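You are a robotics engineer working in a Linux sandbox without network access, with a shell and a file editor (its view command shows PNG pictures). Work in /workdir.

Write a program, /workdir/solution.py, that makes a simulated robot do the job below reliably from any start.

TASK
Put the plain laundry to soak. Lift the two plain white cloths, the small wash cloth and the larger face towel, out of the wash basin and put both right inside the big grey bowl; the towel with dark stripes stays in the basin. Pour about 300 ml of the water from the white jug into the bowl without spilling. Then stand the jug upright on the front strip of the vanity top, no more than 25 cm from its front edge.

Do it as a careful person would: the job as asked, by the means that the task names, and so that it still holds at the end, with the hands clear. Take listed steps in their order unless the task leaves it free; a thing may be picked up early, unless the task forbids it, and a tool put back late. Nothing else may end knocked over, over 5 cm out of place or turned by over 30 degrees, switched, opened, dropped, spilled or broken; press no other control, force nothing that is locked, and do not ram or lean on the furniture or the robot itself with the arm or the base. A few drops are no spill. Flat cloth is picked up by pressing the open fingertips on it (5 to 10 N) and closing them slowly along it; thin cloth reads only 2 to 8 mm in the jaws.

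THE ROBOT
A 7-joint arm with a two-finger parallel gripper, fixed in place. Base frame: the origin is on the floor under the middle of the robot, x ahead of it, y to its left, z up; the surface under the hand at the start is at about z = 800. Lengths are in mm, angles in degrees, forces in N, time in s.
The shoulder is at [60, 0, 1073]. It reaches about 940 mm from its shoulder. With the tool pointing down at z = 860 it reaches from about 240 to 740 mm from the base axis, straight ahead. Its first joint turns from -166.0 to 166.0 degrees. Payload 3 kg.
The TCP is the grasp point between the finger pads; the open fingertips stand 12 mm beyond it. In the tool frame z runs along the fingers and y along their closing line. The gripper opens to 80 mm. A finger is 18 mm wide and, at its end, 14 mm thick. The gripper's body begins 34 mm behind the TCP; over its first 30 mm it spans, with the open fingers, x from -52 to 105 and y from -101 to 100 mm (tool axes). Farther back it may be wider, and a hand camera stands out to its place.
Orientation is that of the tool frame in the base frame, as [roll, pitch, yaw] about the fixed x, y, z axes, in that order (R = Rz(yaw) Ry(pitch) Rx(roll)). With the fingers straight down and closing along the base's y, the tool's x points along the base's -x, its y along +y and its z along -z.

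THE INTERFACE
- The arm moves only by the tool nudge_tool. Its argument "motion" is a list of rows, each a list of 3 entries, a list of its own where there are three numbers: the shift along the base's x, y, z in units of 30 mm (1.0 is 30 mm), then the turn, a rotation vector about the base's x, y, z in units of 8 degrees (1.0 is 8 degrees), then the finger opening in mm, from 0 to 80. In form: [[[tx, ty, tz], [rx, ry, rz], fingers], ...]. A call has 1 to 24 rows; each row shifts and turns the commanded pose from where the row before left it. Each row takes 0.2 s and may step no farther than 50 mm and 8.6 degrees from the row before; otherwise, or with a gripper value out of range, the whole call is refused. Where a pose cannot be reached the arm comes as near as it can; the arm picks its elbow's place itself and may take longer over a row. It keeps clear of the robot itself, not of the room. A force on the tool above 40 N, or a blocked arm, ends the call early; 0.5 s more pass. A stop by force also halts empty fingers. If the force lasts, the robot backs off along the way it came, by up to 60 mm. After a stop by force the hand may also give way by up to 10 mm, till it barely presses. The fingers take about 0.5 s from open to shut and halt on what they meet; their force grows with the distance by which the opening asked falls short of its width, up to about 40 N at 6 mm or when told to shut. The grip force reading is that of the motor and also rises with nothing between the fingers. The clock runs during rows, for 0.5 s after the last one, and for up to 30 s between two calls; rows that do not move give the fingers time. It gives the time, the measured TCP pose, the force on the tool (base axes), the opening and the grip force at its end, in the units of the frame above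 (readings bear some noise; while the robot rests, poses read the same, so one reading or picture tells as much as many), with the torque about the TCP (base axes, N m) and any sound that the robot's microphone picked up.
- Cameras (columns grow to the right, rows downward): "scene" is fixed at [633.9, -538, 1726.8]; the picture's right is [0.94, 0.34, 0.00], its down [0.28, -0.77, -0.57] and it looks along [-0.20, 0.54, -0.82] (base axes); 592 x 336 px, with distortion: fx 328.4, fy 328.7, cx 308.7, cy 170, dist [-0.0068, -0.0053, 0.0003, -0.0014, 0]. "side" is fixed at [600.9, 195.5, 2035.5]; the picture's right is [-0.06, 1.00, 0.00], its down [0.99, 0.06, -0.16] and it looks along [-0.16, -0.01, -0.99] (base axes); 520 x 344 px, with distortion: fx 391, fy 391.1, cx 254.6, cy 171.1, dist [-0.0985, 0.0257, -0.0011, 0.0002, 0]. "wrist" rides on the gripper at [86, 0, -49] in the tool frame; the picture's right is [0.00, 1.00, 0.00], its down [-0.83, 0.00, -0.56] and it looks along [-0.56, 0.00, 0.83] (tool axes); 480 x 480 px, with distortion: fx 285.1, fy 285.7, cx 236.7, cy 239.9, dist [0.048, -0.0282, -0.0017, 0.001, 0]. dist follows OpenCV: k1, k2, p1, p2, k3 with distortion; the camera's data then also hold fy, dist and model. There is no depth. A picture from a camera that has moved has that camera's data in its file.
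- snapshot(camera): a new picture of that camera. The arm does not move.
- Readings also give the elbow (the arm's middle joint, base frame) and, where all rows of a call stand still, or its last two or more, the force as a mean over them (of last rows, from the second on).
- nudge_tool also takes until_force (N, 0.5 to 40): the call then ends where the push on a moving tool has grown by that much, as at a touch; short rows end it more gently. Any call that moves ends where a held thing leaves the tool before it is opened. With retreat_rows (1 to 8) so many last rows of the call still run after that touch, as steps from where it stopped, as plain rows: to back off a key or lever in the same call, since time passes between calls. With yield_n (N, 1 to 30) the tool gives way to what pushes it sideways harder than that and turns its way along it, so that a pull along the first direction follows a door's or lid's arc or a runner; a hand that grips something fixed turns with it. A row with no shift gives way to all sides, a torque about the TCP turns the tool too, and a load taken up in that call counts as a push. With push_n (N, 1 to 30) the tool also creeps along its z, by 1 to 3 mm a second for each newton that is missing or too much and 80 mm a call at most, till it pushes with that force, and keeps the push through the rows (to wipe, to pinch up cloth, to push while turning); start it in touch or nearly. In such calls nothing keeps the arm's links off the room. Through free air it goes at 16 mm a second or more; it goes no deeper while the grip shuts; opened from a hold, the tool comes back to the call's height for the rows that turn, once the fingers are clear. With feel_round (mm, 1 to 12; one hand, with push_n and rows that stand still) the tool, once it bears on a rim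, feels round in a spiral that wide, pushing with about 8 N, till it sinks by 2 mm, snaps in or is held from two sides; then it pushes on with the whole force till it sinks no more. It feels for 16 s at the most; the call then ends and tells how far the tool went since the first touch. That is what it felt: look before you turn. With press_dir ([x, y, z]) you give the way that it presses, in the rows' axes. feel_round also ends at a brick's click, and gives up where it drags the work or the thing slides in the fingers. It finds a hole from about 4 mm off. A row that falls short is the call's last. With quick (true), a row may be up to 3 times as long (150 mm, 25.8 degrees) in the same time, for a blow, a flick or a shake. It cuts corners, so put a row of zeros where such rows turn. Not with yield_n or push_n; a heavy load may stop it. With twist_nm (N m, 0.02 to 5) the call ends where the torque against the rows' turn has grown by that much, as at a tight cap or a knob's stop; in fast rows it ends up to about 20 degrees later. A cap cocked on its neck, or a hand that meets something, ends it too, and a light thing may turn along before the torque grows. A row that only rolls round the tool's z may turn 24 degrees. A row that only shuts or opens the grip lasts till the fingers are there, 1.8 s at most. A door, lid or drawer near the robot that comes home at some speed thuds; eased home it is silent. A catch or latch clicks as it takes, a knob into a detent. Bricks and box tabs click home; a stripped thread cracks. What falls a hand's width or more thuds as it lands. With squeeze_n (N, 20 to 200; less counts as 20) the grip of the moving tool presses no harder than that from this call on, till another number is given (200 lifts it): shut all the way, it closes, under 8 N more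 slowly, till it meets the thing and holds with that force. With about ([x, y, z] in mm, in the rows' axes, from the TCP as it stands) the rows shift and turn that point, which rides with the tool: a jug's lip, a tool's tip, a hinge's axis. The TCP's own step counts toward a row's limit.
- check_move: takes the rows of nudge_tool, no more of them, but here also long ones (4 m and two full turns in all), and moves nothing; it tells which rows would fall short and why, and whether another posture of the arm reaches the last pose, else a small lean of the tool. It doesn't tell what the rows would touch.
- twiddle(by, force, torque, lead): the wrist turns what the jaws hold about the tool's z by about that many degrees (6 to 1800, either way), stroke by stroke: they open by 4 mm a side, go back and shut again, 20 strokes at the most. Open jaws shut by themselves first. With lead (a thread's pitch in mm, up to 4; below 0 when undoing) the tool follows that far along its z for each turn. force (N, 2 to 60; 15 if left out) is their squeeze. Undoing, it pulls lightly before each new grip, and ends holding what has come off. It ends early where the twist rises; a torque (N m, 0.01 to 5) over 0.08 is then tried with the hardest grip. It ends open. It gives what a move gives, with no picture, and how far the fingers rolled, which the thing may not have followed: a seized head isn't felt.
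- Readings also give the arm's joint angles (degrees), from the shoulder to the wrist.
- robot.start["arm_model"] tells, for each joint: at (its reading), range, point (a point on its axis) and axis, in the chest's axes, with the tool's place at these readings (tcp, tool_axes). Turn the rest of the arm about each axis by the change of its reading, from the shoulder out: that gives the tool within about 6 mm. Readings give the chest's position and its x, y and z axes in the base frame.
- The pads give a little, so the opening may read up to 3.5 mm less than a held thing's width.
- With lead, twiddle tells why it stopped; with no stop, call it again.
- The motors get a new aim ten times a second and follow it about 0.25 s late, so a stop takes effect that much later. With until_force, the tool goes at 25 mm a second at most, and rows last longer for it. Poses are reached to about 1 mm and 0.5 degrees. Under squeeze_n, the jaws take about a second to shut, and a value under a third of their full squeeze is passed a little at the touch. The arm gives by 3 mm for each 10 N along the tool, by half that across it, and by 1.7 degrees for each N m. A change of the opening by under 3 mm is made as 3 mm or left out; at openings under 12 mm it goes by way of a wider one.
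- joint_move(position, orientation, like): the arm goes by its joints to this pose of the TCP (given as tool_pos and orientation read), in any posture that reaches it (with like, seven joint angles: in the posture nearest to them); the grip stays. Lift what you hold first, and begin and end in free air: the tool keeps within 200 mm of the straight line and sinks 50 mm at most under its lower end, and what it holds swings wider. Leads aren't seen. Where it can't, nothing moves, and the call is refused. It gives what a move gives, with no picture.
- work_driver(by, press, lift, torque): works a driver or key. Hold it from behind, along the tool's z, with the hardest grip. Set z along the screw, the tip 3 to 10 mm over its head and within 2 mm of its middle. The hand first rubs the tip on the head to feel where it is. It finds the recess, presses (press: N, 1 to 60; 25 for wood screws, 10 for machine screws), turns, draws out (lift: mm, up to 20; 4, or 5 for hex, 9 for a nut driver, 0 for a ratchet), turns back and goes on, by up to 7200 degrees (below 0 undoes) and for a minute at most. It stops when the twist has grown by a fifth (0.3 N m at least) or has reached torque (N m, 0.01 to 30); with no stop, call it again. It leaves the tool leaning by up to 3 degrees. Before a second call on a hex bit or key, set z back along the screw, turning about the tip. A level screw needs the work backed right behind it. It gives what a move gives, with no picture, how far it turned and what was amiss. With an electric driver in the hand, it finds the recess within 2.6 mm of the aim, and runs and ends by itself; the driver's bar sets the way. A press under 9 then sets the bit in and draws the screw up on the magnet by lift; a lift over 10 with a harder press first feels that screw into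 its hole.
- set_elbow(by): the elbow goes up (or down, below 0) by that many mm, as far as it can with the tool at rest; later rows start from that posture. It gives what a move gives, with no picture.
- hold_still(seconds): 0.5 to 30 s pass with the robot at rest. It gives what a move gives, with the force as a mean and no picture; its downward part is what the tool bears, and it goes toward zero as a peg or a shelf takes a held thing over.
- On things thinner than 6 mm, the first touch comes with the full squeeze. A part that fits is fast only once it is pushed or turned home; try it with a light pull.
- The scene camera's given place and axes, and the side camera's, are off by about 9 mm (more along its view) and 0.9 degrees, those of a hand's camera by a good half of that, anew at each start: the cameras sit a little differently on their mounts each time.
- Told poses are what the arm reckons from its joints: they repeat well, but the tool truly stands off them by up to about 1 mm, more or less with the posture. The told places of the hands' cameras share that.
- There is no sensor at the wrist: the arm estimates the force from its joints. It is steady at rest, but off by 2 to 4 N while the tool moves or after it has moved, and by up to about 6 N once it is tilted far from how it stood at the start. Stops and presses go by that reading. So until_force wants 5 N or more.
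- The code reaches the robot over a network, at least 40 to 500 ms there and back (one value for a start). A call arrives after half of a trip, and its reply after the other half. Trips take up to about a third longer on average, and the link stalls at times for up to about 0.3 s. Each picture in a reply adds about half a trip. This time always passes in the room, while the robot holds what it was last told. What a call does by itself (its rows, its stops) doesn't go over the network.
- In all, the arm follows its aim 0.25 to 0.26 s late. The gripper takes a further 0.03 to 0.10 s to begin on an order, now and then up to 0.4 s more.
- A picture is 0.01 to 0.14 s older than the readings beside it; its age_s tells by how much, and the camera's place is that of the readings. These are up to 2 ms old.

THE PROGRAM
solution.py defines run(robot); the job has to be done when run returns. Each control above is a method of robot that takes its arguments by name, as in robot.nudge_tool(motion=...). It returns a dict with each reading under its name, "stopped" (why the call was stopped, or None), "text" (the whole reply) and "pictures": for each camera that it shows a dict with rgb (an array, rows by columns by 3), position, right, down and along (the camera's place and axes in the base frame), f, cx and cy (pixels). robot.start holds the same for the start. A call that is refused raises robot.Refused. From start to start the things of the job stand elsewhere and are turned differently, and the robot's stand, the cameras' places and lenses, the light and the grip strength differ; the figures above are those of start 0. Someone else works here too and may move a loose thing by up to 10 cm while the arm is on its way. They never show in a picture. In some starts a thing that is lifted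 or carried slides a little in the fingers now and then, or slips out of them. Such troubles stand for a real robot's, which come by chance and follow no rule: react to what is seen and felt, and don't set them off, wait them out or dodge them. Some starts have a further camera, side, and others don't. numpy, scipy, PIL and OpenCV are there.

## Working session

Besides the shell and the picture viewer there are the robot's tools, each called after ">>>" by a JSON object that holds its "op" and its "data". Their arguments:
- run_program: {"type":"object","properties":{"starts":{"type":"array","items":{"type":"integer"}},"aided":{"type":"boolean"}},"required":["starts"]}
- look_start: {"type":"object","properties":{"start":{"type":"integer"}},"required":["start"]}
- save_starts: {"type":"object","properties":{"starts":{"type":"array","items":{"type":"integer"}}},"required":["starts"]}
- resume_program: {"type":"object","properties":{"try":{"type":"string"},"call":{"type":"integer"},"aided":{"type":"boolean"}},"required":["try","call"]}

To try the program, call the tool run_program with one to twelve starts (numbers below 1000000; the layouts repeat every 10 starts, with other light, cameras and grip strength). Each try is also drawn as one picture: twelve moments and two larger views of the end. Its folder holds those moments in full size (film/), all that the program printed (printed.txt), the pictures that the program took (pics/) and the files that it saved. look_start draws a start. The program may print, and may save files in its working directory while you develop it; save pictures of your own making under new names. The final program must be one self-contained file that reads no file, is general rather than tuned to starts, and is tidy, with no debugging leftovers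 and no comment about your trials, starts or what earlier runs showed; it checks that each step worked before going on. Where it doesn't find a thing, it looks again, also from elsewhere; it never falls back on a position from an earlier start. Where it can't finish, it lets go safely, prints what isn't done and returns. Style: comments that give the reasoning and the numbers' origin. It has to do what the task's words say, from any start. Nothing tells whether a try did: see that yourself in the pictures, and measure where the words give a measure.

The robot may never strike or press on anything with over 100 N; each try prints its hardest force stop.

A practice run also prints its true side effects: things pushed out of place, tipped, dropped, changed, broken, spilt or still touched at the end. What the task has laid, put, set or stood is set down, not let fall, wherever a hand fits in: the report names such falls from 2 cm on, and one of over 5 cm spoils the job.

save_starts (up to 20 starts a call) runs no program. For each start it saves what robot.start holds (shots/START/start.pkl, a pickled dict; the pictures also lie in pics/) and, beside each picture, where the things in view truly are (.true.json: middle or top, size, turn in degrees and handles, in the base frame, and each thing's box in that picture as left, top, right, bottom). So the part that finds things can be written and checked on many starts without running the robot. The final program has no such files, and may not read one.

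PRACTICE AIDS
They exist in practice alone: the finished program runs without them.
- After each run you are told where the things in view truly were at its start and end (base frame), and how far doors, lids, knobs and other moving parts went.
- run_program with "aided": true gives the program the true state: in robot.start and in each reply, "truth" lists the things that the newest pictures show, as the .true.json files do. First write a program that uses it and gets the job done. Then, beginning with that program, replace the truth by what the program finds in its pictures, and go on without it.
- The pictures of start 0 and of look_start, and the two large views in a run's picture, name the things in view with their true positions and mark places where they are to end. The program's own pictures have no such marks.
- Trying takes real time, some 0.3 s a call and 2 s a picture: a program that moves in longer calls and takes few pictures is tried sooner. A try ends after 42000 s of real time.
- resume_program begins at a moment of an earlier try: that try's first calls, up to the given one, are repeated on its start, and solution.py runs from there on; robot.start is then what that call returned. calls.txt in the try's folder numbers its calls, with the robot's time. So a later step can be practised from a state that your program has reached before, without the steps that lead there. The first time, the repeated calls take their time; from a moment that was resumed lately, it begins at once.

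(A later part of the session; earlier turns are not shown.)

```bash
cd /workdir && wc -l solution.py src/*.py && sed -n 1,420p solution.py
```

```text
  1571 solution.py
   165 src/a_head.py
   356 src/b_vision.py
   132 src/c_heap.py
   304 src/d_arm.py
   169 src/e_survey.py
   206 src/f_laundry.py
   233 src/g_water.py
    30 src/h_run.py
  3166 total
"""Put the plain laundry to soak.

1. Survey: find the bowl, the vanity's front edge, the basin and the jug by matching their
   outlines in the pictures, and calibrate the hand camera on the jug's rim.
2. Laundry: build a height map of the basin from several views, find the dark stripes, and
   carry the cloth that lies well away from them into the bowl, piece by piece.
3. Water: read the level in the jug, tilt it till all but 300 ml less can stay in it, stand it
   on the front strip, and read the level again to see what was really poured.

Lengths are in mm and angles in degrees; poses are 4 x 4 matrices in the robot's base frame.
"""
from contextlib import suppress
from itertools import combinations, product

import cv2
import numpy as np
from scipy import ndimage
from scipy.optimize import least_squares
from scipy.spatial import cKDTree
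from scipy.spatial.transform import Rotation

# --- Sizes of the things, measured in rectified pictures of the hand camera. ---
TOP_GUESS = 800.0                       # from the task; the true height is found by the camera

BOWL_HALF = np.array([180.0, 160.0])    # outer edge of the rim, a rounded rectangle
BOWL_CORNER, BOWL_RIM, BOWL_HEIGHT = 97.0, 18.0, 150.0
BOWL_SLOPE = 0.16                       # the wall draws in by 23 mm down to the bottom

JUG_HEIGHT = 145.0                      # jug frame: origin under its middle, x to the spout
JUG_RIM = 58.8                          # radius of the bright line on top of the rim
JUG_INSIDE, JUG_SLOPE = 48.1, 0.0585    # inner radius at the foot, and its growth with height
JUG_WALL, JUG_FLOOR = 2.5, 3.0
SPOUT, SPOUT_SPAN = 11.0, 42.0          # how far the spout stands out, and over what half angle
HANDLE_OUT, HANDLE_TOP, HANDLE_FOOT, HANDLE_ROD = 93.4, 131.5, 40.0, 5.5

# Vanity frame: origin on the front edge before the basin's middle, x to the back, z up.
BASIN_MIDDLE = np.array([450.0, 0.0])
BASIN_HALF = np.array([170.0, 270.0])   # its rim is a superellipse of the fourth order
BASIN_DEPTH, BASIN_SHAPE = 118.0, 3.75  # depth = 118 (1 - r ** 3.75), r being 1 at the rim
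KEEP_OUT = np.array([                   # generous boxes round what is fixed or kept there
    [[570, -45, -20], [800, 75, 190]],      # tap, with its lever
    [[545, -490, 250], [800, 120, 1200]],   # jacket hung over the basin
    [[400, -1300, -20], [800, -490, 130]],  # tray with beakers
    [[540, -1300, -20], [800, -560, 400]],  # bottles behind the tray and on the cabinet
    [[280, 285, 180], [800, 500, 600]],     # hair dryer
    [[620, 190, -20], [800, 500, 300]],     # bottle in the corner
    [[-600, 385, -800], [800, 500, 1200]],  # side wall
    [[760, -1300, -20], [900, 500, 1200]],  # back wall
], float)

# --- The hand, from the robot's description. ---
DOWN = np.diag([-1.0, 1.0, -1.0])       # fingers straight down, closing along the base's y
CAMERA_PLACE = np.array([86.0, 0.0, -49.0])
CAMERA_LEAN = 34.2                      # the hand camera looks this far off the tool's z
FINGERTIP = 12.0


class GiveUp(Exception):
    """A step cannot be done safely."""


# ------------------------------------------------------------------------------------------
# Geometry
# ------------------------------------------------------------------------------------------

def turn(axis, degrees):
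    return Rotation.from_euler(axis, degrees, degrees=True).as_matrix()


def pose(place, axes=np.eye(3)):
    matrix = np.eye(4)
    matrix[:3, :3], matrix[:3, 3] = axes, place
    return matrix


def offset_pose(values):
    """The pose for a shift and a rotation vector, six numbers in all."""
    return pose(values[:3], Rotation.from_rotvec(values[3:], degrees=True).as_matrix())


def raised(matrix, by):
    return pose([0, 0, by]) @ matrix


def into_base(frame, points):
    return np.asarray(points, float) @ frame[:3, :3].T + frame[:3, 3]


def into_frame(frame, points):
    return (np.asarray(points, float) - frame[:3, 3]) @ frame[:3, :3]


def heading(vector):
    return np.degrees(np.arctan2(vector[1], vector[0]))


def wrapped(degrees):
    return (degrees + 180.0) % 360.0 - 180.0


def ring(radius, degrees, z=0.0):
    radius, angle, z = np.broadcast_arrays(radius, np.radians(degrees), z)
    return np.stack([radius * np.cos(angle), radius * np.sin(angle), z], -1)


def gap(a, b):
    """Distance and angle between two poses."""
    return (np.linalg.norm(a[:3, 3] - b[:3, 3]),
            np.degrees(Rotation.from_matrix(a[:3, :3] @ b[:3, :3].T).magnitude()))


def flat_distance(a, b):
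    return np.linalg.norm(a[:2, 3] - b[:2, 3])


def grid(middle, half, step):
    """Points (x, y) of a regular grid; its first index runs along x."""
    half = np.broadcast_to(half, 2)
    axes = [m + step * np.arange(-round(h / step), round(h / step) + 1)
            for m, h in zip(middle, half)]
    return np.stack(np.meshgrid(*axes, indexing="ij"), -1).astype(float)


def at_height(xy, z):
    xy = np.asarray(xy, float)
    return np.concatenate([xy, np.broadcast_to(z, xy.shape[:-1])[..., None]], -1)


def box_distance(offset, half):
    """Signed distance from a box that is centred on the origin."""
    out = np.abs(offset) - half
    return np.linalg.norm(np.maximum(out, 0), axis=-1) + np.minimum(out.max(-1), 0)


def outside_bowl(bowl, points):
    """How far points lie outside the outer edge of the bowl's rim, seen from above."""
    return box_distance(into_frame(bowl, points)[..., :2], BOWL_HALF - BOWL_CORNER) - BOWL_CORNER


def basin_radius(xy):
    return (((xy - BASIN_MIDDLE) / BASIN_HALF) ** 4).sum(-1) ** 0.25


def vanity_height(xy):
    return -BASIN_DEPTH * (1 - np.minimum(basin_radius(xy), 1) ** BASIN_SHAPE)


def evenly(curve, spacing=2.0):
    """A closed curve, resampled at equal steps."""
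    curve = np.vstack([curve, curve[:1]])
    run_up = np.r_[0, np.cumsum(np.linalg.norm(np.diff(curve, axis=0), axis=1))]
    steps = np.arange(0, run_up[-1], spacing)
    return np.stack([np.interp(steps, run_up, column) for column in curve.T], -1)


def bowl_outline(inset):
    spokes = ring(1.0, np.arange(0.5, 360))[:, :2]
    return evenly(np.sign(spokes) * (BOWL_HALF - BOWL_CORNER) + spokes * (BOWL_CORNER - inset))


def basin_outline():
    spokes = ring(1.0, np.arange(0.5, 360))[:, :2]
    return evenly(spokes / basin_radius(BASIN_MIDDLE + spokes)[:, None])


# ------------------------------------------------------------------------------------------
# Pictures and outlines
# ------------------------------------------------------------------------------------------

def blur(image, sigma):
    return cv2.GaussianBlur(image.astype(np.float32), (0, 0), sigma)


class View:
    """A picture with its camera. Colours are kept as logarithms, so that neither the strength
    of the light nor a colour cast changes the contrast of an edge.

    mount: how the camera truly sits against its told place (shift and turn, in its own axes).
    """

    def __init__(self, picture, mount=np.zeros(6), behind_open_jaws=False):
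        u, _, vt = np.linalg.svd(np.array([picture[k] for k in ("right", "down", "along")]).T)
        self.told = pose(picture["position"], u @ vt)
        self.focal = np.array([picture["f"], picture.get("fy", picture["f"])])
        self.centre = np.array([picture["cx"], picture["cy"]])
        self.dist = np.array(picture.get("dist", np.zeros(5)), float)
        self.log = np.log(blur(np.asarray(picture["rgb"]), 0.6) + 6.0)   # 6: damps dark grain
        self.free = np.zeros(self.log.shape[:2], np.float32)
        self.free[2:-2, 2:-2] = 1
        if behind_open_jaws:            # they hide the two lower corners
            self.free[315:, :165] = self.free[315:, -165:] = 0
        self.remount(mount)

    def remount(self, mount):
        self.pose = self.told @ offset_pose(mount)
        self.place = self.pose[:3, 3]

    def project(self, points):
        local = into_frame(self.pose, points)
        # Points far outside the picture are held at its side: the lens model folds back there.
        flat = np.clip(local[..., :2] / np.maximum(local[..., 2:], 1e-3), -1.3, 1.3)
        x, y = flat[..., 0], flat[..., 1]
        k1, k2, p1, p2, k3 = self.dist
        r2 = x * x + y * y
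        gain = 1 + r2 * (k1 + r2 * (k2 + r2 * k3))
        bent = np.stack([x * gain + 2 * p1 * x * y + p2 * (r2 + 2 * x * x),
                         y * gain + 2 * p2 * x * y + p1 * (r2 + 2 * y * y)], -1)
        return bent * self.focal + self.centre

    def at_pixels(self, pixels):
        """Colours at a 2-D array of pixels, and which of them the camera sees."""
        pixels = pixels.astype(np.float32)
        colour = cv2.remap(self.log, pixels, None, cv2.INTER_CUBIC,
                           borderMode=cv2.BORDER_REPLICATE)
        return colour, cv2.remap(self.free, pixels, None, cv2.INTER_NEAREST) > 0

    def at_points(self, points):
        return self.at_pixels(self.project(points))

    def across(self, curve, offsets):
        """Colours along short lines (offsets in pixels) that cross a curve in space."""
        pixels = self.project(curve)
        tangent = np.gradient(pixels, axis=0)
        normal = tangent[:, ::-1] * [1, -1] / (np.linalg.norm(tangent, axis=1)[:, None] + 1e-9)
        colour, seen = self.at_pixels(pixels[:, None] + normal[:, None] * offsets[:, None])
        return pixels, normal, colour, seen.all(1)


def edge_field(views, points):
    """Edge directions on a plane grid, as complex numbers of the doubled angle.

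    Doubling makes light-to-dark and dark-to-light count alike. The length levels off at 1 for
    a slope over 1.5 % per cell, so a faint rim counts as much as the edge of a hard shadow.
    """
    total, count = 0j, 0
    for view in views:
        colour, seen = view.at_points(points)
        colour = blur(colour, 0.8)
        seen = ndimage.binary_erosion(seen, iterations=2)
        channels = colour.mean(-1), 1.5 * (colour[..., 0] - colour[..., 2])
        slopes = [dx + 1j * dy for dx, dy in map(np.gradient, channels)]
        field = sum(s * s for s in slopes) / (sum(abs(s) ** 2 for s in slopes) + 0.015 ** 2)
        total, count = total + field * seen, count + seen
    return total / np.maximum(count, 1)


def match_outline(views, curves, middle, reach, step, yaws=(0.0,), allowed=None):
    """The level pose, within reach of middle and at its height, at which closed curves lie best
    along edges in the pictures. The score is 1 if they do so all round, and 0 for clutter."""
    cells = int(max(np.linalg.norm(c, axis=1).max() for c in curves) / step) + 2
    points = at_height(grid(middle[:2], (round(reach / step) + cells) * step, step), middle[2])
    field = edge_field(views, points)
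    field = np.dstack([field.real, field.imag]).astype(np.float32)
    places = points[cells:-cells, cells:-cells]
    barred = 0.0 if allowed is None else ~allowed(places)
    lines = [c[:, 0] + 1j * c[:, 1] for c in curves]
    outline = np.concatenate(lines)
    tangent = np.concatenate([np.gradient(line) for line in lines])
    best = -np.inf, None
    for yaw in yaws:
        spin = np.exp(1j * np.radians(yaw))
        spots = np.round(outline * spin / step) + cells * (1 + 1j)
        doubled = -(tangent * spin / abs(tangent)) ** 2
        template = np.zeros((2 * cells + 1, 2 * cells + 1, 2), np.float32)
        np.add.at(template, (spots.real.astype(int), spots.imag.astype(int)),
                  np.c_[doubled.real, doubled.imag] / len(outline))
        scores = blur(cv2.matchTemplate(field, template, cv2.TM_CCORR), 0.6) - barred
        spot = np.unravel_index(scores.argmax(), scores.shape)
        if scores[spot] > best[0]:
            best = scores[spot], pose(places[spot], turn("z", yaw))
    return best


def match_bowl(views, middle, reach):
    """The bowl, by the outer and the inner edge of its rim: coarsely at any turn, then finely."""
    rim = [bowl_outline(0.0), bowl_outline(BOWL_RIM)]
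    _, rough = match_outline(views, rim, np.add(middle, [0, 0, BOWL_HEIGHT]), reach, 5.0,
                             np.arange(0, 180, 6))
    score, fine = match_outline(views, rim, rough[:3, 3], 12, 3.0,
                                heading(rough[:, 0]) + np.arange(-5, 6))
    return score, raised(fine, -BOWL_HEIGHT)


def match_jug(views, middle, reach, step, allowed=None):
    """The place of the jug's foot, by the circle of its rim."""
    circle = ring(JUG_RIM, np.arange(360))[:, :2]
    score, found = match_outline(views, [circle], np.add(middle, [0, 0, JUG_HEIGHT]), reach, step,
                                 allowed=allowed)
    return score, found[:3, 3] - [0, 0, JUG_HEIGHT]


def match_front_edge(views, bowl):
    """A frame on the vanity's front edge, x pointing over the top, and the length of it seen.

    The edge is the longest straight line between robot and bowl along which dark floor turns
    into light top. It can be no nearer than 90 mm to the middle of either.
    """
    def search(yaws, middle, reach, step):
        best = 0.0, yaws[0], middle
        for yaw in yaws:
            frame = pose(bowl[:3, 3], turn("z", yaw))
            xy = grid([middle, 0], [reach, 650], step)[:, ::3]
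            points = into_base(frame, at_height(xy, 0.0))
            rise = 0.0
            for view in views:
                colour, seen = view.at_points(points)
                red = colour[..., 0]
                rise = rise + (np.tanh((red[2:] - red[:-2]) / 0.5) * seen[2:] * seen[:-2]).sum(1)
            offsets = xy[1:-1, 0, 0]
            rise *= offsets > into_frame(frame, [0, 0, 0])[0] + 90
            best = max(best, (rise.max() * 3 * step, yaw, offsets[rise.argmax()]))
        return best

    length, yaw, offset = search(heading(bowl[:, 3]) + np.arange(-80, 81, 0.7), -260, 170, 5.0)
    _, yaw, offset = search(yaw + np.arange(-1.5, 1.6, 0.1), offset, 15, 1.5)
    return length, pose(bowl[:3, 3], turn("z", yaw)) @ pose([offset, 0, 0])


def match_basin(views, edge):
    """The vanity frame. The front edge leaves only the basin's place along it open."""
    def in_line(places):
        return abs(into_frame(edge, places)[..., 0] - BASIN_MIDDLE[0]) < 25

    score, found = match_outline(views, [basin_outline()], into_base(edge, [*BASIN_MIDDLE, 0]),
                                 700, 3.0, [heading(edge[:, 0])], in_line)
    return score, edge @ pose([0, into_frame(edge, found[:3, 3])[1], 0])


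# ------------------------------------------------------------------------------------------
# Measuring the jug
# ------------------------------------------------------------------------------------------

def rim_curve(degrees):
    spout = SPOUT * np.maximum(1 - np.hypot(wrapped(degrees), 5) / SPOUT_SPAN, 0) ** 2 / 0.78
    return ring(JUG_RIM + spout, degrees, JUG_HEIGHT)


def edge_strength(view, curve):
    """How sharply the colour changes across each point of a curve: 0 not at all, 1 clearly."""
    _, _, colour, seen = view.across(curve, np.array([-1.0, 1.0]))
    return np.tanh(np.linalg.norm(colour[:, 1] - colour[:, 0], axis=1) / 0.15) * seen


def rod_sides(view, axis):
    """The two edges that a camera sees of the handle's round rod."""
    side = np.cross(np.gradient(axis, axis=0), axis - view.place)
    side *= HANDLE_ROD / np.linalg.norm(side, axis=1)[:, None]
    return axis + side, axis - side


def rim_line(view, curve, reach):
    """Finds the thin bright line of the rim within reach (pixels) of where it is expected.
    Gives the pixels, the directions across the line, and by how much it stands out."""
    offsets = np.arange(-reach - 2, reach + 2.01, 0.25)
    pixels, normal, colour, seen = view.across(curve, offsets)
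    light = colour.mean(-1)
    ridge = light[:, 8:-8] - np.maximum(light[:, :-16], light[:, 16:])
    return pixels + normal * offsets[8:-8][ridge.argmax(1), None], normal, ridge.max(1) * seen


def jug_heading(views, foot):
    """Which way the spout points, by its bulge in the rim and the handle's top bar opposite."""
    bar = ring(np.linspace(JUG_RIM + 6, HANDLE_OUT - 5, 12), 180, HANDLE_TOP)
    spout = rim_curve(np.arange(-20, 21, 2))
    yaws = np.arange(-180.0, 180.0)
    scores = np.zeros(len(yaws))
    for i, yaw in enumerate(yaws):
        jug = pose(foot, turn("z", yaw))
        for view in views:
            sides = [edge_strength(view, s).mean() for s in rod_sides(view, into_base(jug, bar))]
            line = np.maximum(rim_line(view, into_base(jug, spout), 1)[2], 0)
            scores[i] += (sum(sides) + np.tanh(line / 0.05).mean()) / (3 * len(views))
    scores = ndimage.gaussian_filter1d(scores, 1.0, mode="wrap")
    return scores.max(), yaws[scores.argmax()]


def fit_rim(views, feet, yaw, mount, free_mount):
    """Fits the jug's place to its rim line, and with free_mount the camera's mounting as well.
    feet tells where each view by itself shows the jug.

    The rim's known size gives its distance in each view; views from several sides, slants and
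    distances agree on one place only if the camera's mounting is right. Gives the jug's pose,
    the mounting, and the least share of the rim that any view shows within a pixel of the fit.
    """
    jug = pose(np.mean(feet, axis=0), turn("z", yaw))
    rim = rim_curve(np.arange(45, 316, 3)) @ jug[:3, :3].T     # the round part only
    spread = np.array([4, 4, 7, 0.5, 0.5, 0.5])                # of the mounting, from the task
    values = np.r_[jug[:3, 3], mount] if free_mount else jug[:3, 3]

    def misses(values):
        for view in views:
            view.remount(values[3:] if free_mount else mount)
        return [((view.project(rim + values[:3]) - pixels) * normal).sum(1)[strength > 0.03]
                for view, (pixels, normal, strength) in zip(views, lines)]

    def residuals(values):
        return np.concatenate(misses(values) + ([values[3:] / spread] if free_mount else []))

    for reach in (8, 4, 2):
        lines = [rim_line(view, rim + foot, reach) for view, foot in zip(views, feet)]
        if sum((line[2] > 0.03).sum() for line in lines) < 20:
            return jug, mount, 0.0
        values = least_squares(residuals, values, loss="soft_l1", f_scale=0.5).x
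        share = min((abs(miss) < 1).sum() / len(rim) for miss in misses(values))
        feet = [values[:3]] * len(views)
    return pose(values[:3], jug[:3, :3]), values[3:] if free_mount else mount, share


def near_side(view, jug):
    """The edges that the hand camera sees of a jug in the fingers: both flanks of the cone, the
    near arcs of foot and rim, and the three straight stretches of the handle."""
    eye, foot = into_frame(jug, view.place), JUG_INSIDE + JUG_WALL
    half = np.degrees(np.arccos(min((foot + JUG_SLOPE * eye[2]) / np.linalg.norm(eye[:2]), 1)))
    arc, heights = heading(eye) + np.linspace(-half, half, 18), np.linspace(8, 120, 15)
    curves = [ring(foot + JUG_SLOPE * heights, flank, heights) for flank in arc[[0, -1]]]
    curves += [ring(foot, arc), ring(JUG_RIM + 1.1, arc, JUG_HEIGHT + 1.7)]     # the rim's bead
    curves = [into_base(jug, curve) for curve in curves]
    for ends in ([[64, HANDLE_TOP], [82, HANDLE_TOP]], [[58, HANDLE_FOOT], [76, HANDLE_FOOT]],
                 [[HANDLE_OUT, 115], [HANDLE_OUT - 3, 55]]):
        out, up = np.linspace(*ends, 8).T
```

```bash
cd /workdir && sed -n 420,900p solution.py
```

```text
        out, up = np.linspace(*ends, 8).T
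        curves += rod_sides(view, into_base(jug, ring(out, 180, up)))
    return curves


def nearest_edge(view, curve, reach):
    """The clearest edge within reach (pixels) of each point of a curve, near ones preferred.
    Gives the pixels, the directions across the curve, and where an edge was found."""
    offsets = np.arange(-reach - 1, reach + 1.01, 0.5)
    pixels, normal, colour, seen = view.across(curve, offsets)
    offsets = offsets[2:-2]
    step = (np.tanh(np.linalg.norm(colour[:, 4:] - colour[:, :-4], axis=-1) / 0.3)
            * np.exp(-(offsets / reach) ** 2))
    return pixels + normal * offsets[step.argmax(1), None], normal, seen & (step.max(1) > 0.06)


def share_on_edge(view, curve):
    """How much of a curve lies within 2 pixels of the clearest edge that is within 10 of it.
    Smoothing along the curve lets a faint edge stand out from the grain."""
    offsets = np.arange(-11, 11.01, 0.5)
    _, _, colour, seen = view.across(ndimage.zoom(curve, (4, 1), order=1), offsets)
    colour = ndimage.gaussian_filter1d(colour, 4.0, axis=0)
    miss = offsets[2:-2][np.linalg.norm(colour[:, 4:] - colour[:, :-4], axis=-1).argmax(1)]
    return (np.exp(-(miss / 2) ** 2 / 2) * seen).sum() / max(seen.sum(), len(seen) / 2)


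def likely_holds(view, hand, hold):
    """The three best rough guesses at a hold that has shifted. Between the pads, the wall can
    slide round, slide down till its rim is at the fingertips, swivel, and pry them a little apart.
    Half a step of the search moves the jug's edges by about 5 pixels, which the blur bridges."""
    dy, dx = np.gradient(blur(view.log, 1.0) - blur(view.log, 3.0), axis=(0, 1))    # no shading
    doubled = (dx + 1j * dy) ** 2                                                   # see edge_field
    field = doubled.sum(-1) / (abs(doubled).sum(-1) + 0.008 ** 2)
    field = blur(np.dstack([field.real, field.imag]), 3.0)
    slides = np.array([[pose([0, 0, down], turn("z", around)) for around in range(-18, 19, 3)]
                       for down in np.arange(-8, max(JUG_HEIGHT + FINGERTIP - hold[2, 3], 0), 2)])
    turns = np.array([[offset_pose([0, 0, 0, pry, swivel, 0]) for pry in np.linspace(-9, 9, 5)]
                      for swivel in range(-36, 37, 3)])
    holds = slides[:, :, None, None] @ hold @ turns
    moves = hand @ np.linalg.inv(holds.reshape(-1, 4, 4)) @ hold @ np.linalg.inv(hand)
    scores = np.zeros(holds.shape[:4])
    for curve in near_side(view, hand @ np.linalg.inv(hold)):
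        pixels = view.project(curve[::2] @ moves[:, :3, :3].swapaxes(1, 2) + moves[:, None, :3, 3])
        along = np.exp(2j * np.angle(np.gradient(pixels @ [1, 1j], axis=1)))
        found = cv2.remap(field, pixels.astype(np.float32).reshape(len(holds), -1, 2), None,
                          cv2.INTER_LINEAR).reshape(pixels.shape) @ [1, -1j]
        scores -= (found * along).real.mean(1).reshape(scores.shape)
    peaks = scores == ndimage.maximum_filter(scores, 3)
    return holds[peaks][np.argsort(-scores[peaks])[:3]]


def fit_hold(view, hand, hold):
    """Corrects hold, the hand's pose in the jug frame, by the jug's edges in the hand camera.
    Also gives how much of the fit lies on edges: 0.5 to 0.85 if they are the jug's, and about
    0.25 by chance. It finds them from 4 mm off."""
    jug_in_hand = np.linalg.inv(hold)
    spread = np.array([5, 1.5, 5, 2, 5, 4])     # it can slide and turn along the pads, not across

    def edges(values):
        return near_side(view, hand @ offset_pose(values) @ jug_in_hand)

    def misses(values):
        return np.concatenate([((view.project(curve) - pixels) * normal).sum(1)[found]
                               for curve, (pixels, normal, found) in zip(edges(values), seen)])

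    values = np.zeros(6)
    for reach in (36, 24, 16, 10, 6, 4):
        seen = [nearest_edge(view, curve, reach) for curve in edges(values)]
        values = least_squares(lambda v: np.r_[misses(v), 2 * v / spread], values, loss="cauchy",
                               f_scale=reach / 3).x
    share = np.mean([share_on_edge(view, curve) for curve in edges(values)])
    return np.linalg.inv(offset_pose(values) @ jug_in_hand), share


def water_line(view, jug):
    """Height of the water above the jug's foot, read on the far wall, or None.

    Water tints the wall green. Lamp light and shade differ along red-blue, which the weights
    0.72 and 0.28 cancel, so shadows leave no step in this measure; water leaves one of 0.04.
    """
    heights = np.arange(130.0, -6.0, -0.5)[:, None]
    far_side = heading(jug[:3, 3] - view.place) + np.arange(-45, 45, 0.5)
    wall = jug[:3, 3] + ring(JUG_INSIDE + JUG_SLOPE * heights, far_side, heights)
    colour, seen = view.at_points(wall)
    # Only what is seen through the mouth counts, not the near rim and the outside below it.
    share = (jug[2, 3] + JUG_HEIGHT - view.place[2]) / (wall[..., 2:] - view.place[2])
    at_mouth = view.place + (wall - view.place) * share - jug[:3, 3]
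    seen &= np.linalg.norm(at_mouth[..., :2], axis=-1) < JUG_RIM - 5
    tint = colour @ np.array([-0.72, 1.0, -0.28])
    step = ndimage.gaussian_filter1d(tint, 4.0, axis=0, order=1) * seen
    # The line runs level, so its step is weighed against the scatter along the wall. That gives
    # 2 to 5 on a lit wall, and under 0.7 for grain alone, which drowns the tint in deep shade.
    clarity = step.mean(1) / (ndimage.gaussian_filter1d(step.std(1), 8.0) + 2e-4)
    return heights[clarity.argmax(), 0] if clarity.max() > 1.0 else None


def jug_volume(level):
    """Millilitres under a level, the jug being a cone."""
    low, high = JUG_INSIDE + JUG_SLOPE * np.array([JUG_FLOOR, max(level, JUG_FLOOR)])
    return np.pi * (high ** 3 - low ** 3) / (3 * JUG_SLOPE) / 1000


# ------------------------------------------------------------------------------------------
# Seeing the cloth
# ------------------------------------------------------------------------------------------

CELL = 3.0              # of the height maps: about two pixels from where the hand looks
LEAST_PIECE = 3500.0    # mm2: a third of what the crumpled wash cloth covers


def relief(views, ground, highest):
    """Points on whatever lies over a grid of ground points, up to highest above it.

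    White cloth in a white basin shows only by its folds and hems. Each line of sight is
    searched for the height at which these edges fall together in all views. The arm's shadow
    and the wet gloss move from view to view, so they seldom fall together.
    """
    rays = np.mean([view.place for view in views], axis=0) - ground
    rays /= rays[..., 2:]
    lifts = np.arange(-6.0, highest, 3.0)
    scores = []
    for lift in lifts:
        edges = []
        for view in views:
            colour, seen = view.at_points(ground + lift * rays)
            dx, dy = np.gradient(blur(colour.mean(-1), 0.6))
            edges.append((dx + 1j * dy) * seen / np.sqrt(dx * dx + dy * dy + 0.022 ** 2))
        scores.append(np.min([blur((a * b.conj()).real, 1.7)
                              for a, b in combinations(edges, 2)], axis=0))
    found = lifts[np.argmax(scores, 0)]
    lift = ndimage.median_filter(found, 5)
    peak = np.max(scores, 0) - np.maximum(np.median(scores, 0), 0)      # 0.03 from grain alone
    sure = (peak > 0.06) & (abs(found - lift) < 7) & (lift > 7)
    # Chance matches come in specks and strips under 15 mm wide; cloth comes in patches.
    patches = ndimage.uniform_filter(sure.astype(float), 9) > 0.72
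    return (ground + lift[..., None] * rays)[sure & ndimage.maximum_filter(patches, 7)]


def stripe_contrast(light):
    """At each cell, the least contrast within three dark bars, 30 mm long and about 17 mm
    apart, at their best turn. Creases are dark too, but never so evenly spaced and straight."""
    def shifted(image, mm, angle):
        dx, dy, _ = ring(mm / CELL, angle)
        return cv2.warpAffine(image, np.float32([[1, 0, dy], [0, 1, dx]]), image.shape[::-1],
                              borderMode=cv2.BORDER_REPLICATE)

    best = np.zeros_like(light)
    for period, angle in product((15.0, 17.5, 20.0), range(0, 180, 10)):
        a, ab, b, bc, c = [shifted(light, period * k / 2, angle) for k in range(-2, 3)]
        bars = np.min([ab - a, ab - b, bc - b, bc - c], 0)
        best = np.maximum(best, np.min([shifted(bars, along, angle + 90)
                                        for along in range(-15, 16, 5)], 0))
    return best


class Heap:
    """The cloth on a stretch of the vanity, as maps over a grid xy in the vanity frame:
    cloth (where there is some), thick (its height over the bare ground) and top (its surface)."""

    def __init__(self, views, room, xy, highest):
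        self.views, self.frame, self.xy = views, room.vanity, xy
        bare = into_base(room.vanity, at_height(xy, vanity_height(xy)))
        points = relief(views, bare, highest)
        thick = np.zeros(xy.shape[:2])
        np.maximum.at(thick, self.cells(points), points[:, 2] - room.ground(points))
        # Smooth faces between the folds give no points: bridge them, up to 20 mm wide.
        thick = ndimage.median_filter(ndimage.grey_closing(thick, 7), 5)
        # Crumpled cloth is over 10 mm high and 20 mm wide, and covers 15 cm2 at least.
        solid = ndimage.binary_opening(ndimage.binary_fill_holes(thick > 10), iterations=3)
        labels, _ = ndimage.label(solid & room.open_to_view(bare))
        self.cloth = (labels > 0) & (np.bincount(labels.ravel())[labels] * CELL ** 2 > 1500)
        self.thick = blur(thick * self.cloth, 1.5)
        self.top = at_height(bare[..., :2], room.ground(bare) + self.thick)

    def cells(self, points):
        index = np.round((into_frame(self.frame, points)[..., :2] - self.xy[0, 0]) / CELL)
        return tuple(np.moveaxis(np.clip(index, 0, np.array(self.xy.shape[:2]) - 1), -1, 0)
                     .astype(int))

    def away_from(self, place):
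        return np.linalg.norm(self.top[..., :2] - place[:2], axis=-1)

    def stripes(self):
        """The middle of the dark stripes, or None. Their contrast is 0.2, a crease's 0.07."""
        surface = self.top.copy()
        surface[..., 2] = blur(surface[..., 2], 3.0)
        contrast = np.median([stripe_contrast(view.at_points(surface)[0].mean(-1))
                              for view in self.views], axis=0) * self.cloth
        if contrast.max() < 0.14:
            return None
        peak = self.top[np.unravel_index(contrast.argmax(), contrast.shape)]
        return self.top[(contrast > 0.6 * contrast.max()) & (self.away_from(peak) < 80)].mean(0)

    def best_spots(self, region, height, middle):
        """Up to six places to pinch within a region, 20 mm apart, the best first: high, where the
        uppermost cloth lies, and near the middle, so that the cloth hangs short."""
        worth = np.where(region, height - 0.25 * self.away_from(middle), -np.inf)
        spots = []
        while len(spots) < 6 and np.isfinite(worth.max()):
            spots.append(self.top[np.unravel_index(worth.argmax(), worth.shape)])
            worth[self.away_from(spots[-1]) < 20] = -np.inf
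        return spots

    def spots_within(self, region):
        """Places to pinch the largest piece of cloth within a region, if there is any."""
        labels, _ = ndimage.label(ndimage.binary_opening(self.cloth & region, iterations=5))
        piece = (labels > 0) & (labels == np.bincount(labels[labels > 0], minlength=1).argmax())
        if piece.sum() * CELL ** 2 < LEAST_PIECE:
            return []
        middle = np.average(self.top[piece], axis=0, weights=self.thick[piece])
        return self.best_spots(piece, blur(self.thick, 4.0), middle)

    def spots_over_rim(self, bowl):
        """Places to pinch cloth that hangs over the bowl's rim, if there is any. A bare rim
        shows edges that run along it, of strength 0.6 to 0.9; folds give 0.3 at the most."""
        line = bowl_outline(BOWL_RIM / 2)
        across = np.gradient(line, axis=0)[:, ::-1] * [0.5, -0.5]
        band = into_base(bowl, at_height(line + np.arange(-18, 19, 3)[:, None, None] * across,
                                         BOWL_HEIGHT))
        along = edge_field(self.views, band).real[2:-2]
        along[along == 0] = 0.8         # behind the fingers in all views
        along = ndimage.gaussian_filter1d(along.mean(0), 8, mode="wrap")
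        if along.min() > 0.42:
            return []
        middle = band[len(band) // 2, ndimage.gaussian_filter1d(along, 20, mode="wrap").argmin()]
        # On the rim or just inside it, so that what the pinch wrings out runs into the bowl.
        arch = self.top[..., 2] - middle[2]
        near = (self.away_from(middle) < 50) & (outside_bowl(bowl, self.top) < -BOWL_RIM / 2)
        return self.best_spots(near & (arch > -20), arch, middle)


# ------------------------------------------------------------------------------------------
# The room as an obstacle, and the arm
# ------------------------------------------------------------------------------------------

class Room:
    """Where things have been found to be; None for what has not been found yet."""

    def __init__(self):
        self.top = TOP_GUESS
        self.vanity = self.bowl = self.jug = None
        xy = grid(BASIN_MIDDLE, BASIN_HALF + 10, 4.0).reshape(-1, 2)
        self.basin = cKDTree(at_height(xy, vanity_height(xy)))

    def ground(self, points):
        """Height of the bare basin, top or bowl under points. The bowl's rim is taken 15 mm
        wider to each side, as that is how far an edge spreads in a height map."""
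        out = outside_bowl(self.bowl, points)
        bowl = np.clip(BOWL_HEIGHT + (out + BOWL_RIM + 15) / BOWL_SLOPE, 3, BOWL_HEIGHT)
        return self.top + np.where(out < 15, bowl,
                                   vanity_height(into_frame(self.vanity, points)[..., :2]))

    def open_to_view(self, points):
        """Whether points of the vanity lie clear of the jug, the tap and the tray."""
        xy = into_frame(self.vanity, points)[..., :2]
        clear = (xy[..., 0] > 15) & (np.linalg.norm((points - self.jug[:3, 3])[..., :2], axis=-1)
                                     > HANDLE_OUT + 25)
        for low, high in KEEP_OUT[KEEP_OUT[:, 0, 2] < 0][..., :2]:
            clear &= box_distance(xy - (low + high) / 2, (high - low) / 2) > 10
        return clear

    def distance(self, points, with_jug=True):
        """From each point to the nearest thing; below zero inside one."""
        height = points[..., 2] - self.top
        if self.vanity is None or self.bowl is None:
            return height - BOWL_HEIGHT         # unsurveyed: keep above all that stands there
        local = into_frame(self.vanity, points)
        nearest = np.where(local[..., 0] < 0, np.hypot(local[..., 0], np.maximum(height, 0)),
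                           height)
        sunk = (basin_radius(local[..., :2]) < 1) & (height < 100)
        nearest[sunk] = self.basin.query(local[sunk])[0] * np.sign(
            height[sunk] - vanity_height(local[sunk][:, :2]))
        others = [box_distance(local - (low + high) / 2, (high - low) / 2)
                  for low, high in KEEP_OUT]
        out = outside_bowl(self.bowl, points)
        inside = -out - BOWL_RIM - BOWL_SLOPE * np.maximum(BOWL_HEIGHT - height, 0)
        others.append(np.hypot(np.maximum(np.maximum(out, inside), 0),
                               np.maximum(height - BOWL_HEIGHT, 0)))
        if self.jug is None:
            others.append(height - JUG_HEIGHT)
        elif with_jug:
            x, y, _ = np.moveaxis(into_frame(self.jug, points), -1, 0)
            beside = np.min([np.hypot(x - middle, y) - radius for middle, radius in
                             ((0, 61), (45, 27), (-80, 20))], axis=0)   # body, spout, handle
            others.append(np.hypot(np.maximum(beside, 0), np.maximum(height - JUG_HEIGHT, 0)))
        return np.min([nearest] + others, axis=0)


def split_pose(matrix):
    """Place, lean of the fingers from straight down, and spin about them.

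    The last joint lets the hand spin from -119 to 209 degrees against the arm's own direction.
    Counting the spin within that span makes every interpolation go the way round that is open.
    """
    lean = Rotation.align_vectors([matrix[:3, 2]], [[0, 0, -1]])[0]
    middle = heading(matrix[:3, 3] - 200 * matrix[:3, 2]) + 45
    spin = heading((lean.inv().as_matrix() @ matrix[:3, :3] @ DOWN)[:, 0])
    return np.r_[matrix[:3, 3], lean.as_rotvec(degrees=True), middle + wrapped(spin - middle)]


def between(a, b, mm=40.0, degrees=7.0, steps=None):
    """Poses on a straight way from a (left out) to b, in steps of no more than mm and degrees."""
    a, b = split_pose(a), split_pose(b)
    if steps is None:
        steps = int(max(np.linalg.norm((b - a)[:3]) / mm,
                        np.linalg.norm((b - a)[3:]) / degrees)) + 1
    parts = a + (b - a) * np.linspace(0, 1, steps + 1)[1:, None]
    poses = np.tile(np.eye(4), (steps, 1, 1))
    poses[:, :3, 3] = parts[:, :3]
    poses[:, :3, :3] = (Rotation.from_rotvec(parts[:, 3:6], degrees=True).as_matrix()
                        @ turn("z", parts[:, 6:]) @ DOWN)
    return poses


def through(stops, **pace):
    return np.concatenate([between(a, b, **pace) for a, b in zip(stops, stops[1:])])


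def leaning(towards, degrees, spin):
    """The hand's axes with its fingertips swung out from straight down towards a bearing."""
    return turn("z", towards) @ turn("y", -degrees) @ turn("z", spin - towards) @ DOWN


def look_pose(target, distance, yaw, slant, sideways=0.0):
    """The hand's pose at which its camera looks at target, slant degrees off straight down."""
    axes = turn("z", yaw) @ turn("x", sideways) @ turn("y", CAMERA_LEAN - slant) @ DOWN
    camera = target - distance * axes @ turn("y", -CAMERA_LEAN)[:, 2]
    return pose(camera - axes @ CAMERA_PLACE, axes)


class ArmModel:
    """Foretells the arm's postures along a path. The controller takes the least joint
    motion for each small step; doing the same here matches it to about 2 degrees."""

    # Balls that cover the links: joint that carries it, place from the shoulder with the arm
    # stretched straight up, radius.
    LINKS = np.array([
        [2, 0, 0, 230, 58], [2, 82, 45, 316, 62], [3, 82, -45, 316, 62], [3, 0, 0, 400, 62],
        [4, 0, 0, 475, 60], [4, 0, 50, 520, 50], [4, 0, 80, 565, 36], [4, 0, 88, 605, 36],
        [4, 0, 93, 645, 40], [4, 0, 70, 700, 62], [5, 0, 0, 700, 56], [5, -85, 0, 670, 58],
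        [5, -85, 0, 720, 56], [6, -88, 0, 780, 50]], float)
    # The same for the gripper's body, the camera and its bracket, in the tool frame.
    HAND = np.array([[x, y, z, 12] for x in (-40, 20) for y in (-89, -45, 0, 45, 89)
                     for z in (-46, -90)]
                    + [[86, -10, -58, 25], [86, 10, -58, 25], [60, 0, -85, 25]], float)

    def __init__(self, start):
        model = start["arm_model"]
        chest = pose(start["chest position"], np.array(start["chest axes"]).T)
        self.at, self.range = np.array(model["at"]), np.array(model["range"])
        self.points = into_base(chest, model["point"])
        self.axes = np.array(model["axis"]) @ chest[:3, :3].T
        self.axes /= np.linalg.norm(self.axes, axis=1)[:, None]
        self.tool = chest @ pose(model["tcp"], np.array(model["tool_axes"]).T)
        carriers = self.LINKS[:, 0].astype(int)
        upright = self.moves(np.zeros((1, 7)))[0][carriers]
        links = [into_frame(move, self.points[0] + ball[1:4])
                 for move, ball in zip(upright, self.LINKS)]
        self.balls = np.vstack([links, into_base(self.tool, self.HAND[:, :3])])
        self.carriers = np.r_[carriers, np.full(len(self.HAND), 6)]
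        self.radii = np.r_[self.LINKS[:, 4], self.HAND[:, 3]]

    def moves(self, joints):
        """For each set of joint angles, how each link has moved from the start posture."""
        spins = self.axes * (joints - self.at)[..., None]
        moves = np.tile(np.eye(4), (len(joints), 7, 1, 1))
        moves[..., :3, :3] = Rotation.from_rotvec(
            spins.reshape(-1, 3), degrees=True).as_matrix().reshape(-1, 7, 3, 3)
        moves[..., :3, 3] = self.points - self.carried(moves, self.points)
        for joint in range(1, 7):
            moves[:, joint] = moves[:, joint - 1] @ moves[:, joint]
        return moves

    @staticmethod
    def carried(moves, points):
        return np.einsum("nkij,kj->nki", moves[..., :3, :3], points) + moves[..., :3, 3]

    def step(self, joints, goals):
        """One Newton step towards the goals, and how far off they were (m and rad)."""
        moves = self.moves(joints)
        tool = moves[:, 6] @ self.tool
        twist = Rotation.from_matrix(goals[:, :3, :3] @ tool[:, :3, :3].swapaxes(1, 2))
        error = np.c_[(goals[:, :3, 3] - tool[:, :3, 3]) / 1000, twist.as_rotvec()]
        axes = np.einsum("nkij,kj->nki", moves[..., :3, :3], self.axes)
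        levers = (tool[:, None, :3, 3] - self.carried(moves, self.points)) / 1000
        effect = np.concatenate([np.cross(axes, levers), axes], -1)
        damped = effect.swapaxes(1, 2) @ effect + 2e-4 * np.eye(6)
        change = (effect @ np.linalg.solve(damped, error[..., None]))[..., 0]
        return joints + np.clip(np.degrees(change), -20, 20), np.linalg.norm(error, axis=1)

    def gaps(self, joints, room, with_jug=True):
        """The gap between arm and room for each set of joint angles."""
        balls = self.carried(self.moves(joints)[:, self.carriers], self.balls)
        return (room.distance(balls, with_jug) - self.radii).min(-1)

    def rehearse(self, joints, paths, room, with_jug=True):
        """For paths of equal length: the degrees that the joints have to spare on each, and
        the gap between arm and room at each step."""
        paths = np.asarray(paths)
        joints = np.tile(np.asarray(joints, float), (len(paths), 1))
        spare, gaps = np.full(len(paths), np.inf), []
        for goals in paths.swapaxes(0, 1):
            for _ in range(4):
                joints, miss = self.step(joints, goals)
            to_limit = np.minimum(joints - self.range[:, 0], self.range[:, 1] - joints).min(1)
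            to_stretch = joints[:, 3] - 30      # at 27 degrees the elbow is fully stretched
            spare = np.minimum(spare, np.where(miss < 0.003, np.minimum(to_limit, to_stretch), -99))
            gaps.append(self.gaps(joints, room, with_jug))
        return spare, np.transpose(gaps)


class Arm:
    """Moves the hand through poses and keeps the latest readings."""

    def __init__(self, robot, room):
        self.robot, self.room = robot, room
        self.model = ArmModel(robot.start)
        self.reading = robot.start
        self.opening = 80.0
        self.mount, self.scene_mount = np.zeros(6), np.zeros(6)
        self.way_back = None            # stops that lead to where the held thing was taken

    @property
    def pose(self):
        return pose(self.reading["tool_pos"], turn("xyz", self.reading["orientation"]))

    @property
    def width(self):
        return self.reading["width"]

    @property
    def holding(self):
        """Empty jaws shut to under 1 mm; thin cloth keeps them 2 mm apart, the jug's wall 4."""
        return self.opening == 0 and self.width > 1.0

    def bearing(self, place):
        """The direction in which a place lies from the shoulder."""
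        return heading(place[:3] - self.model.points[0])

    def picture(self, camera="wrist"):
        picture = self.robot.snapshot(camera=camera)["pictures"][camera]
        mounts = {"wrist": self.mount, "scene": self.scene_mount, "side": np.zeros(6)}
        return View(picture, mounts[camera], camera == "wrist" and self.width > 60)

    def rehearse(self, plans, steps=8, with_jug=True):
        paths = [through([self.pose, *stops], steps=steps) for stops in plans]
        return self.model.rehearse(self.reading["joint angles"], paths, self.room, with_jug)

    def rate(self, plans, costs, with_jug=True):
        """Adds to the plans' costs for joints within 20 degrees of a limit and gaps under 25 mm;
        infinite for what the arm cannot follow. The way to the first stop is left to travel()."""
        spare, gaps = self.rehearse(plans, steps=6, with_jug=with_jug)
        free = gaps[:, 5:].min(1)
        costs = costs + np.maximum(20 - spare, 0) + np.maximum(25 - free, 0) ** 2 / 8
        costs[(spare < 3) | (free < 4)] = np.inf
        return costs

    def choose(self, plans, costs, purpose, with_jug=True):
        """The index of the best plan."""
        costs = self.rate(plans, costs, with_jug)
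        if np.isinf(costs.min()):
            raise GiveUp(f"the arm finds no free way to {purpose}")
        return costs.argmin()

    def move(self, stops, mm=40.0, degrees=7.0, **options):
        """Goes straight from stop to stop at mm and degrees a row (0.2 s); False if stopped."""
        poses = [self.pose, *through([self.pose, *stops], mm=mm, degrees=degrees)]
        rows = []
        for a, b in zip(poses, poses[1:]):
            spin = Rotation.from_matrix(b[:3, :3] @ a[:3, :3].T).as_rotvec(degrees=True)
            parts = int(np.linalg.norm(spin) / 8.4) + 1
            rows += [[((b - a)[:3, 3] / 30 / parts).tolist(), (spin / 8 / parts).tolist(),
                      self.opening]] * parts
        for first in range(0, len(rows), 24):
            self.reading = self.robot.nudge_tool(motion=rows[first:first + 24], **options)
            if self.reading["stopped"]:
                return False
        return True

    def grip(self, opening, **options):
        self.opening = float(opening)
```

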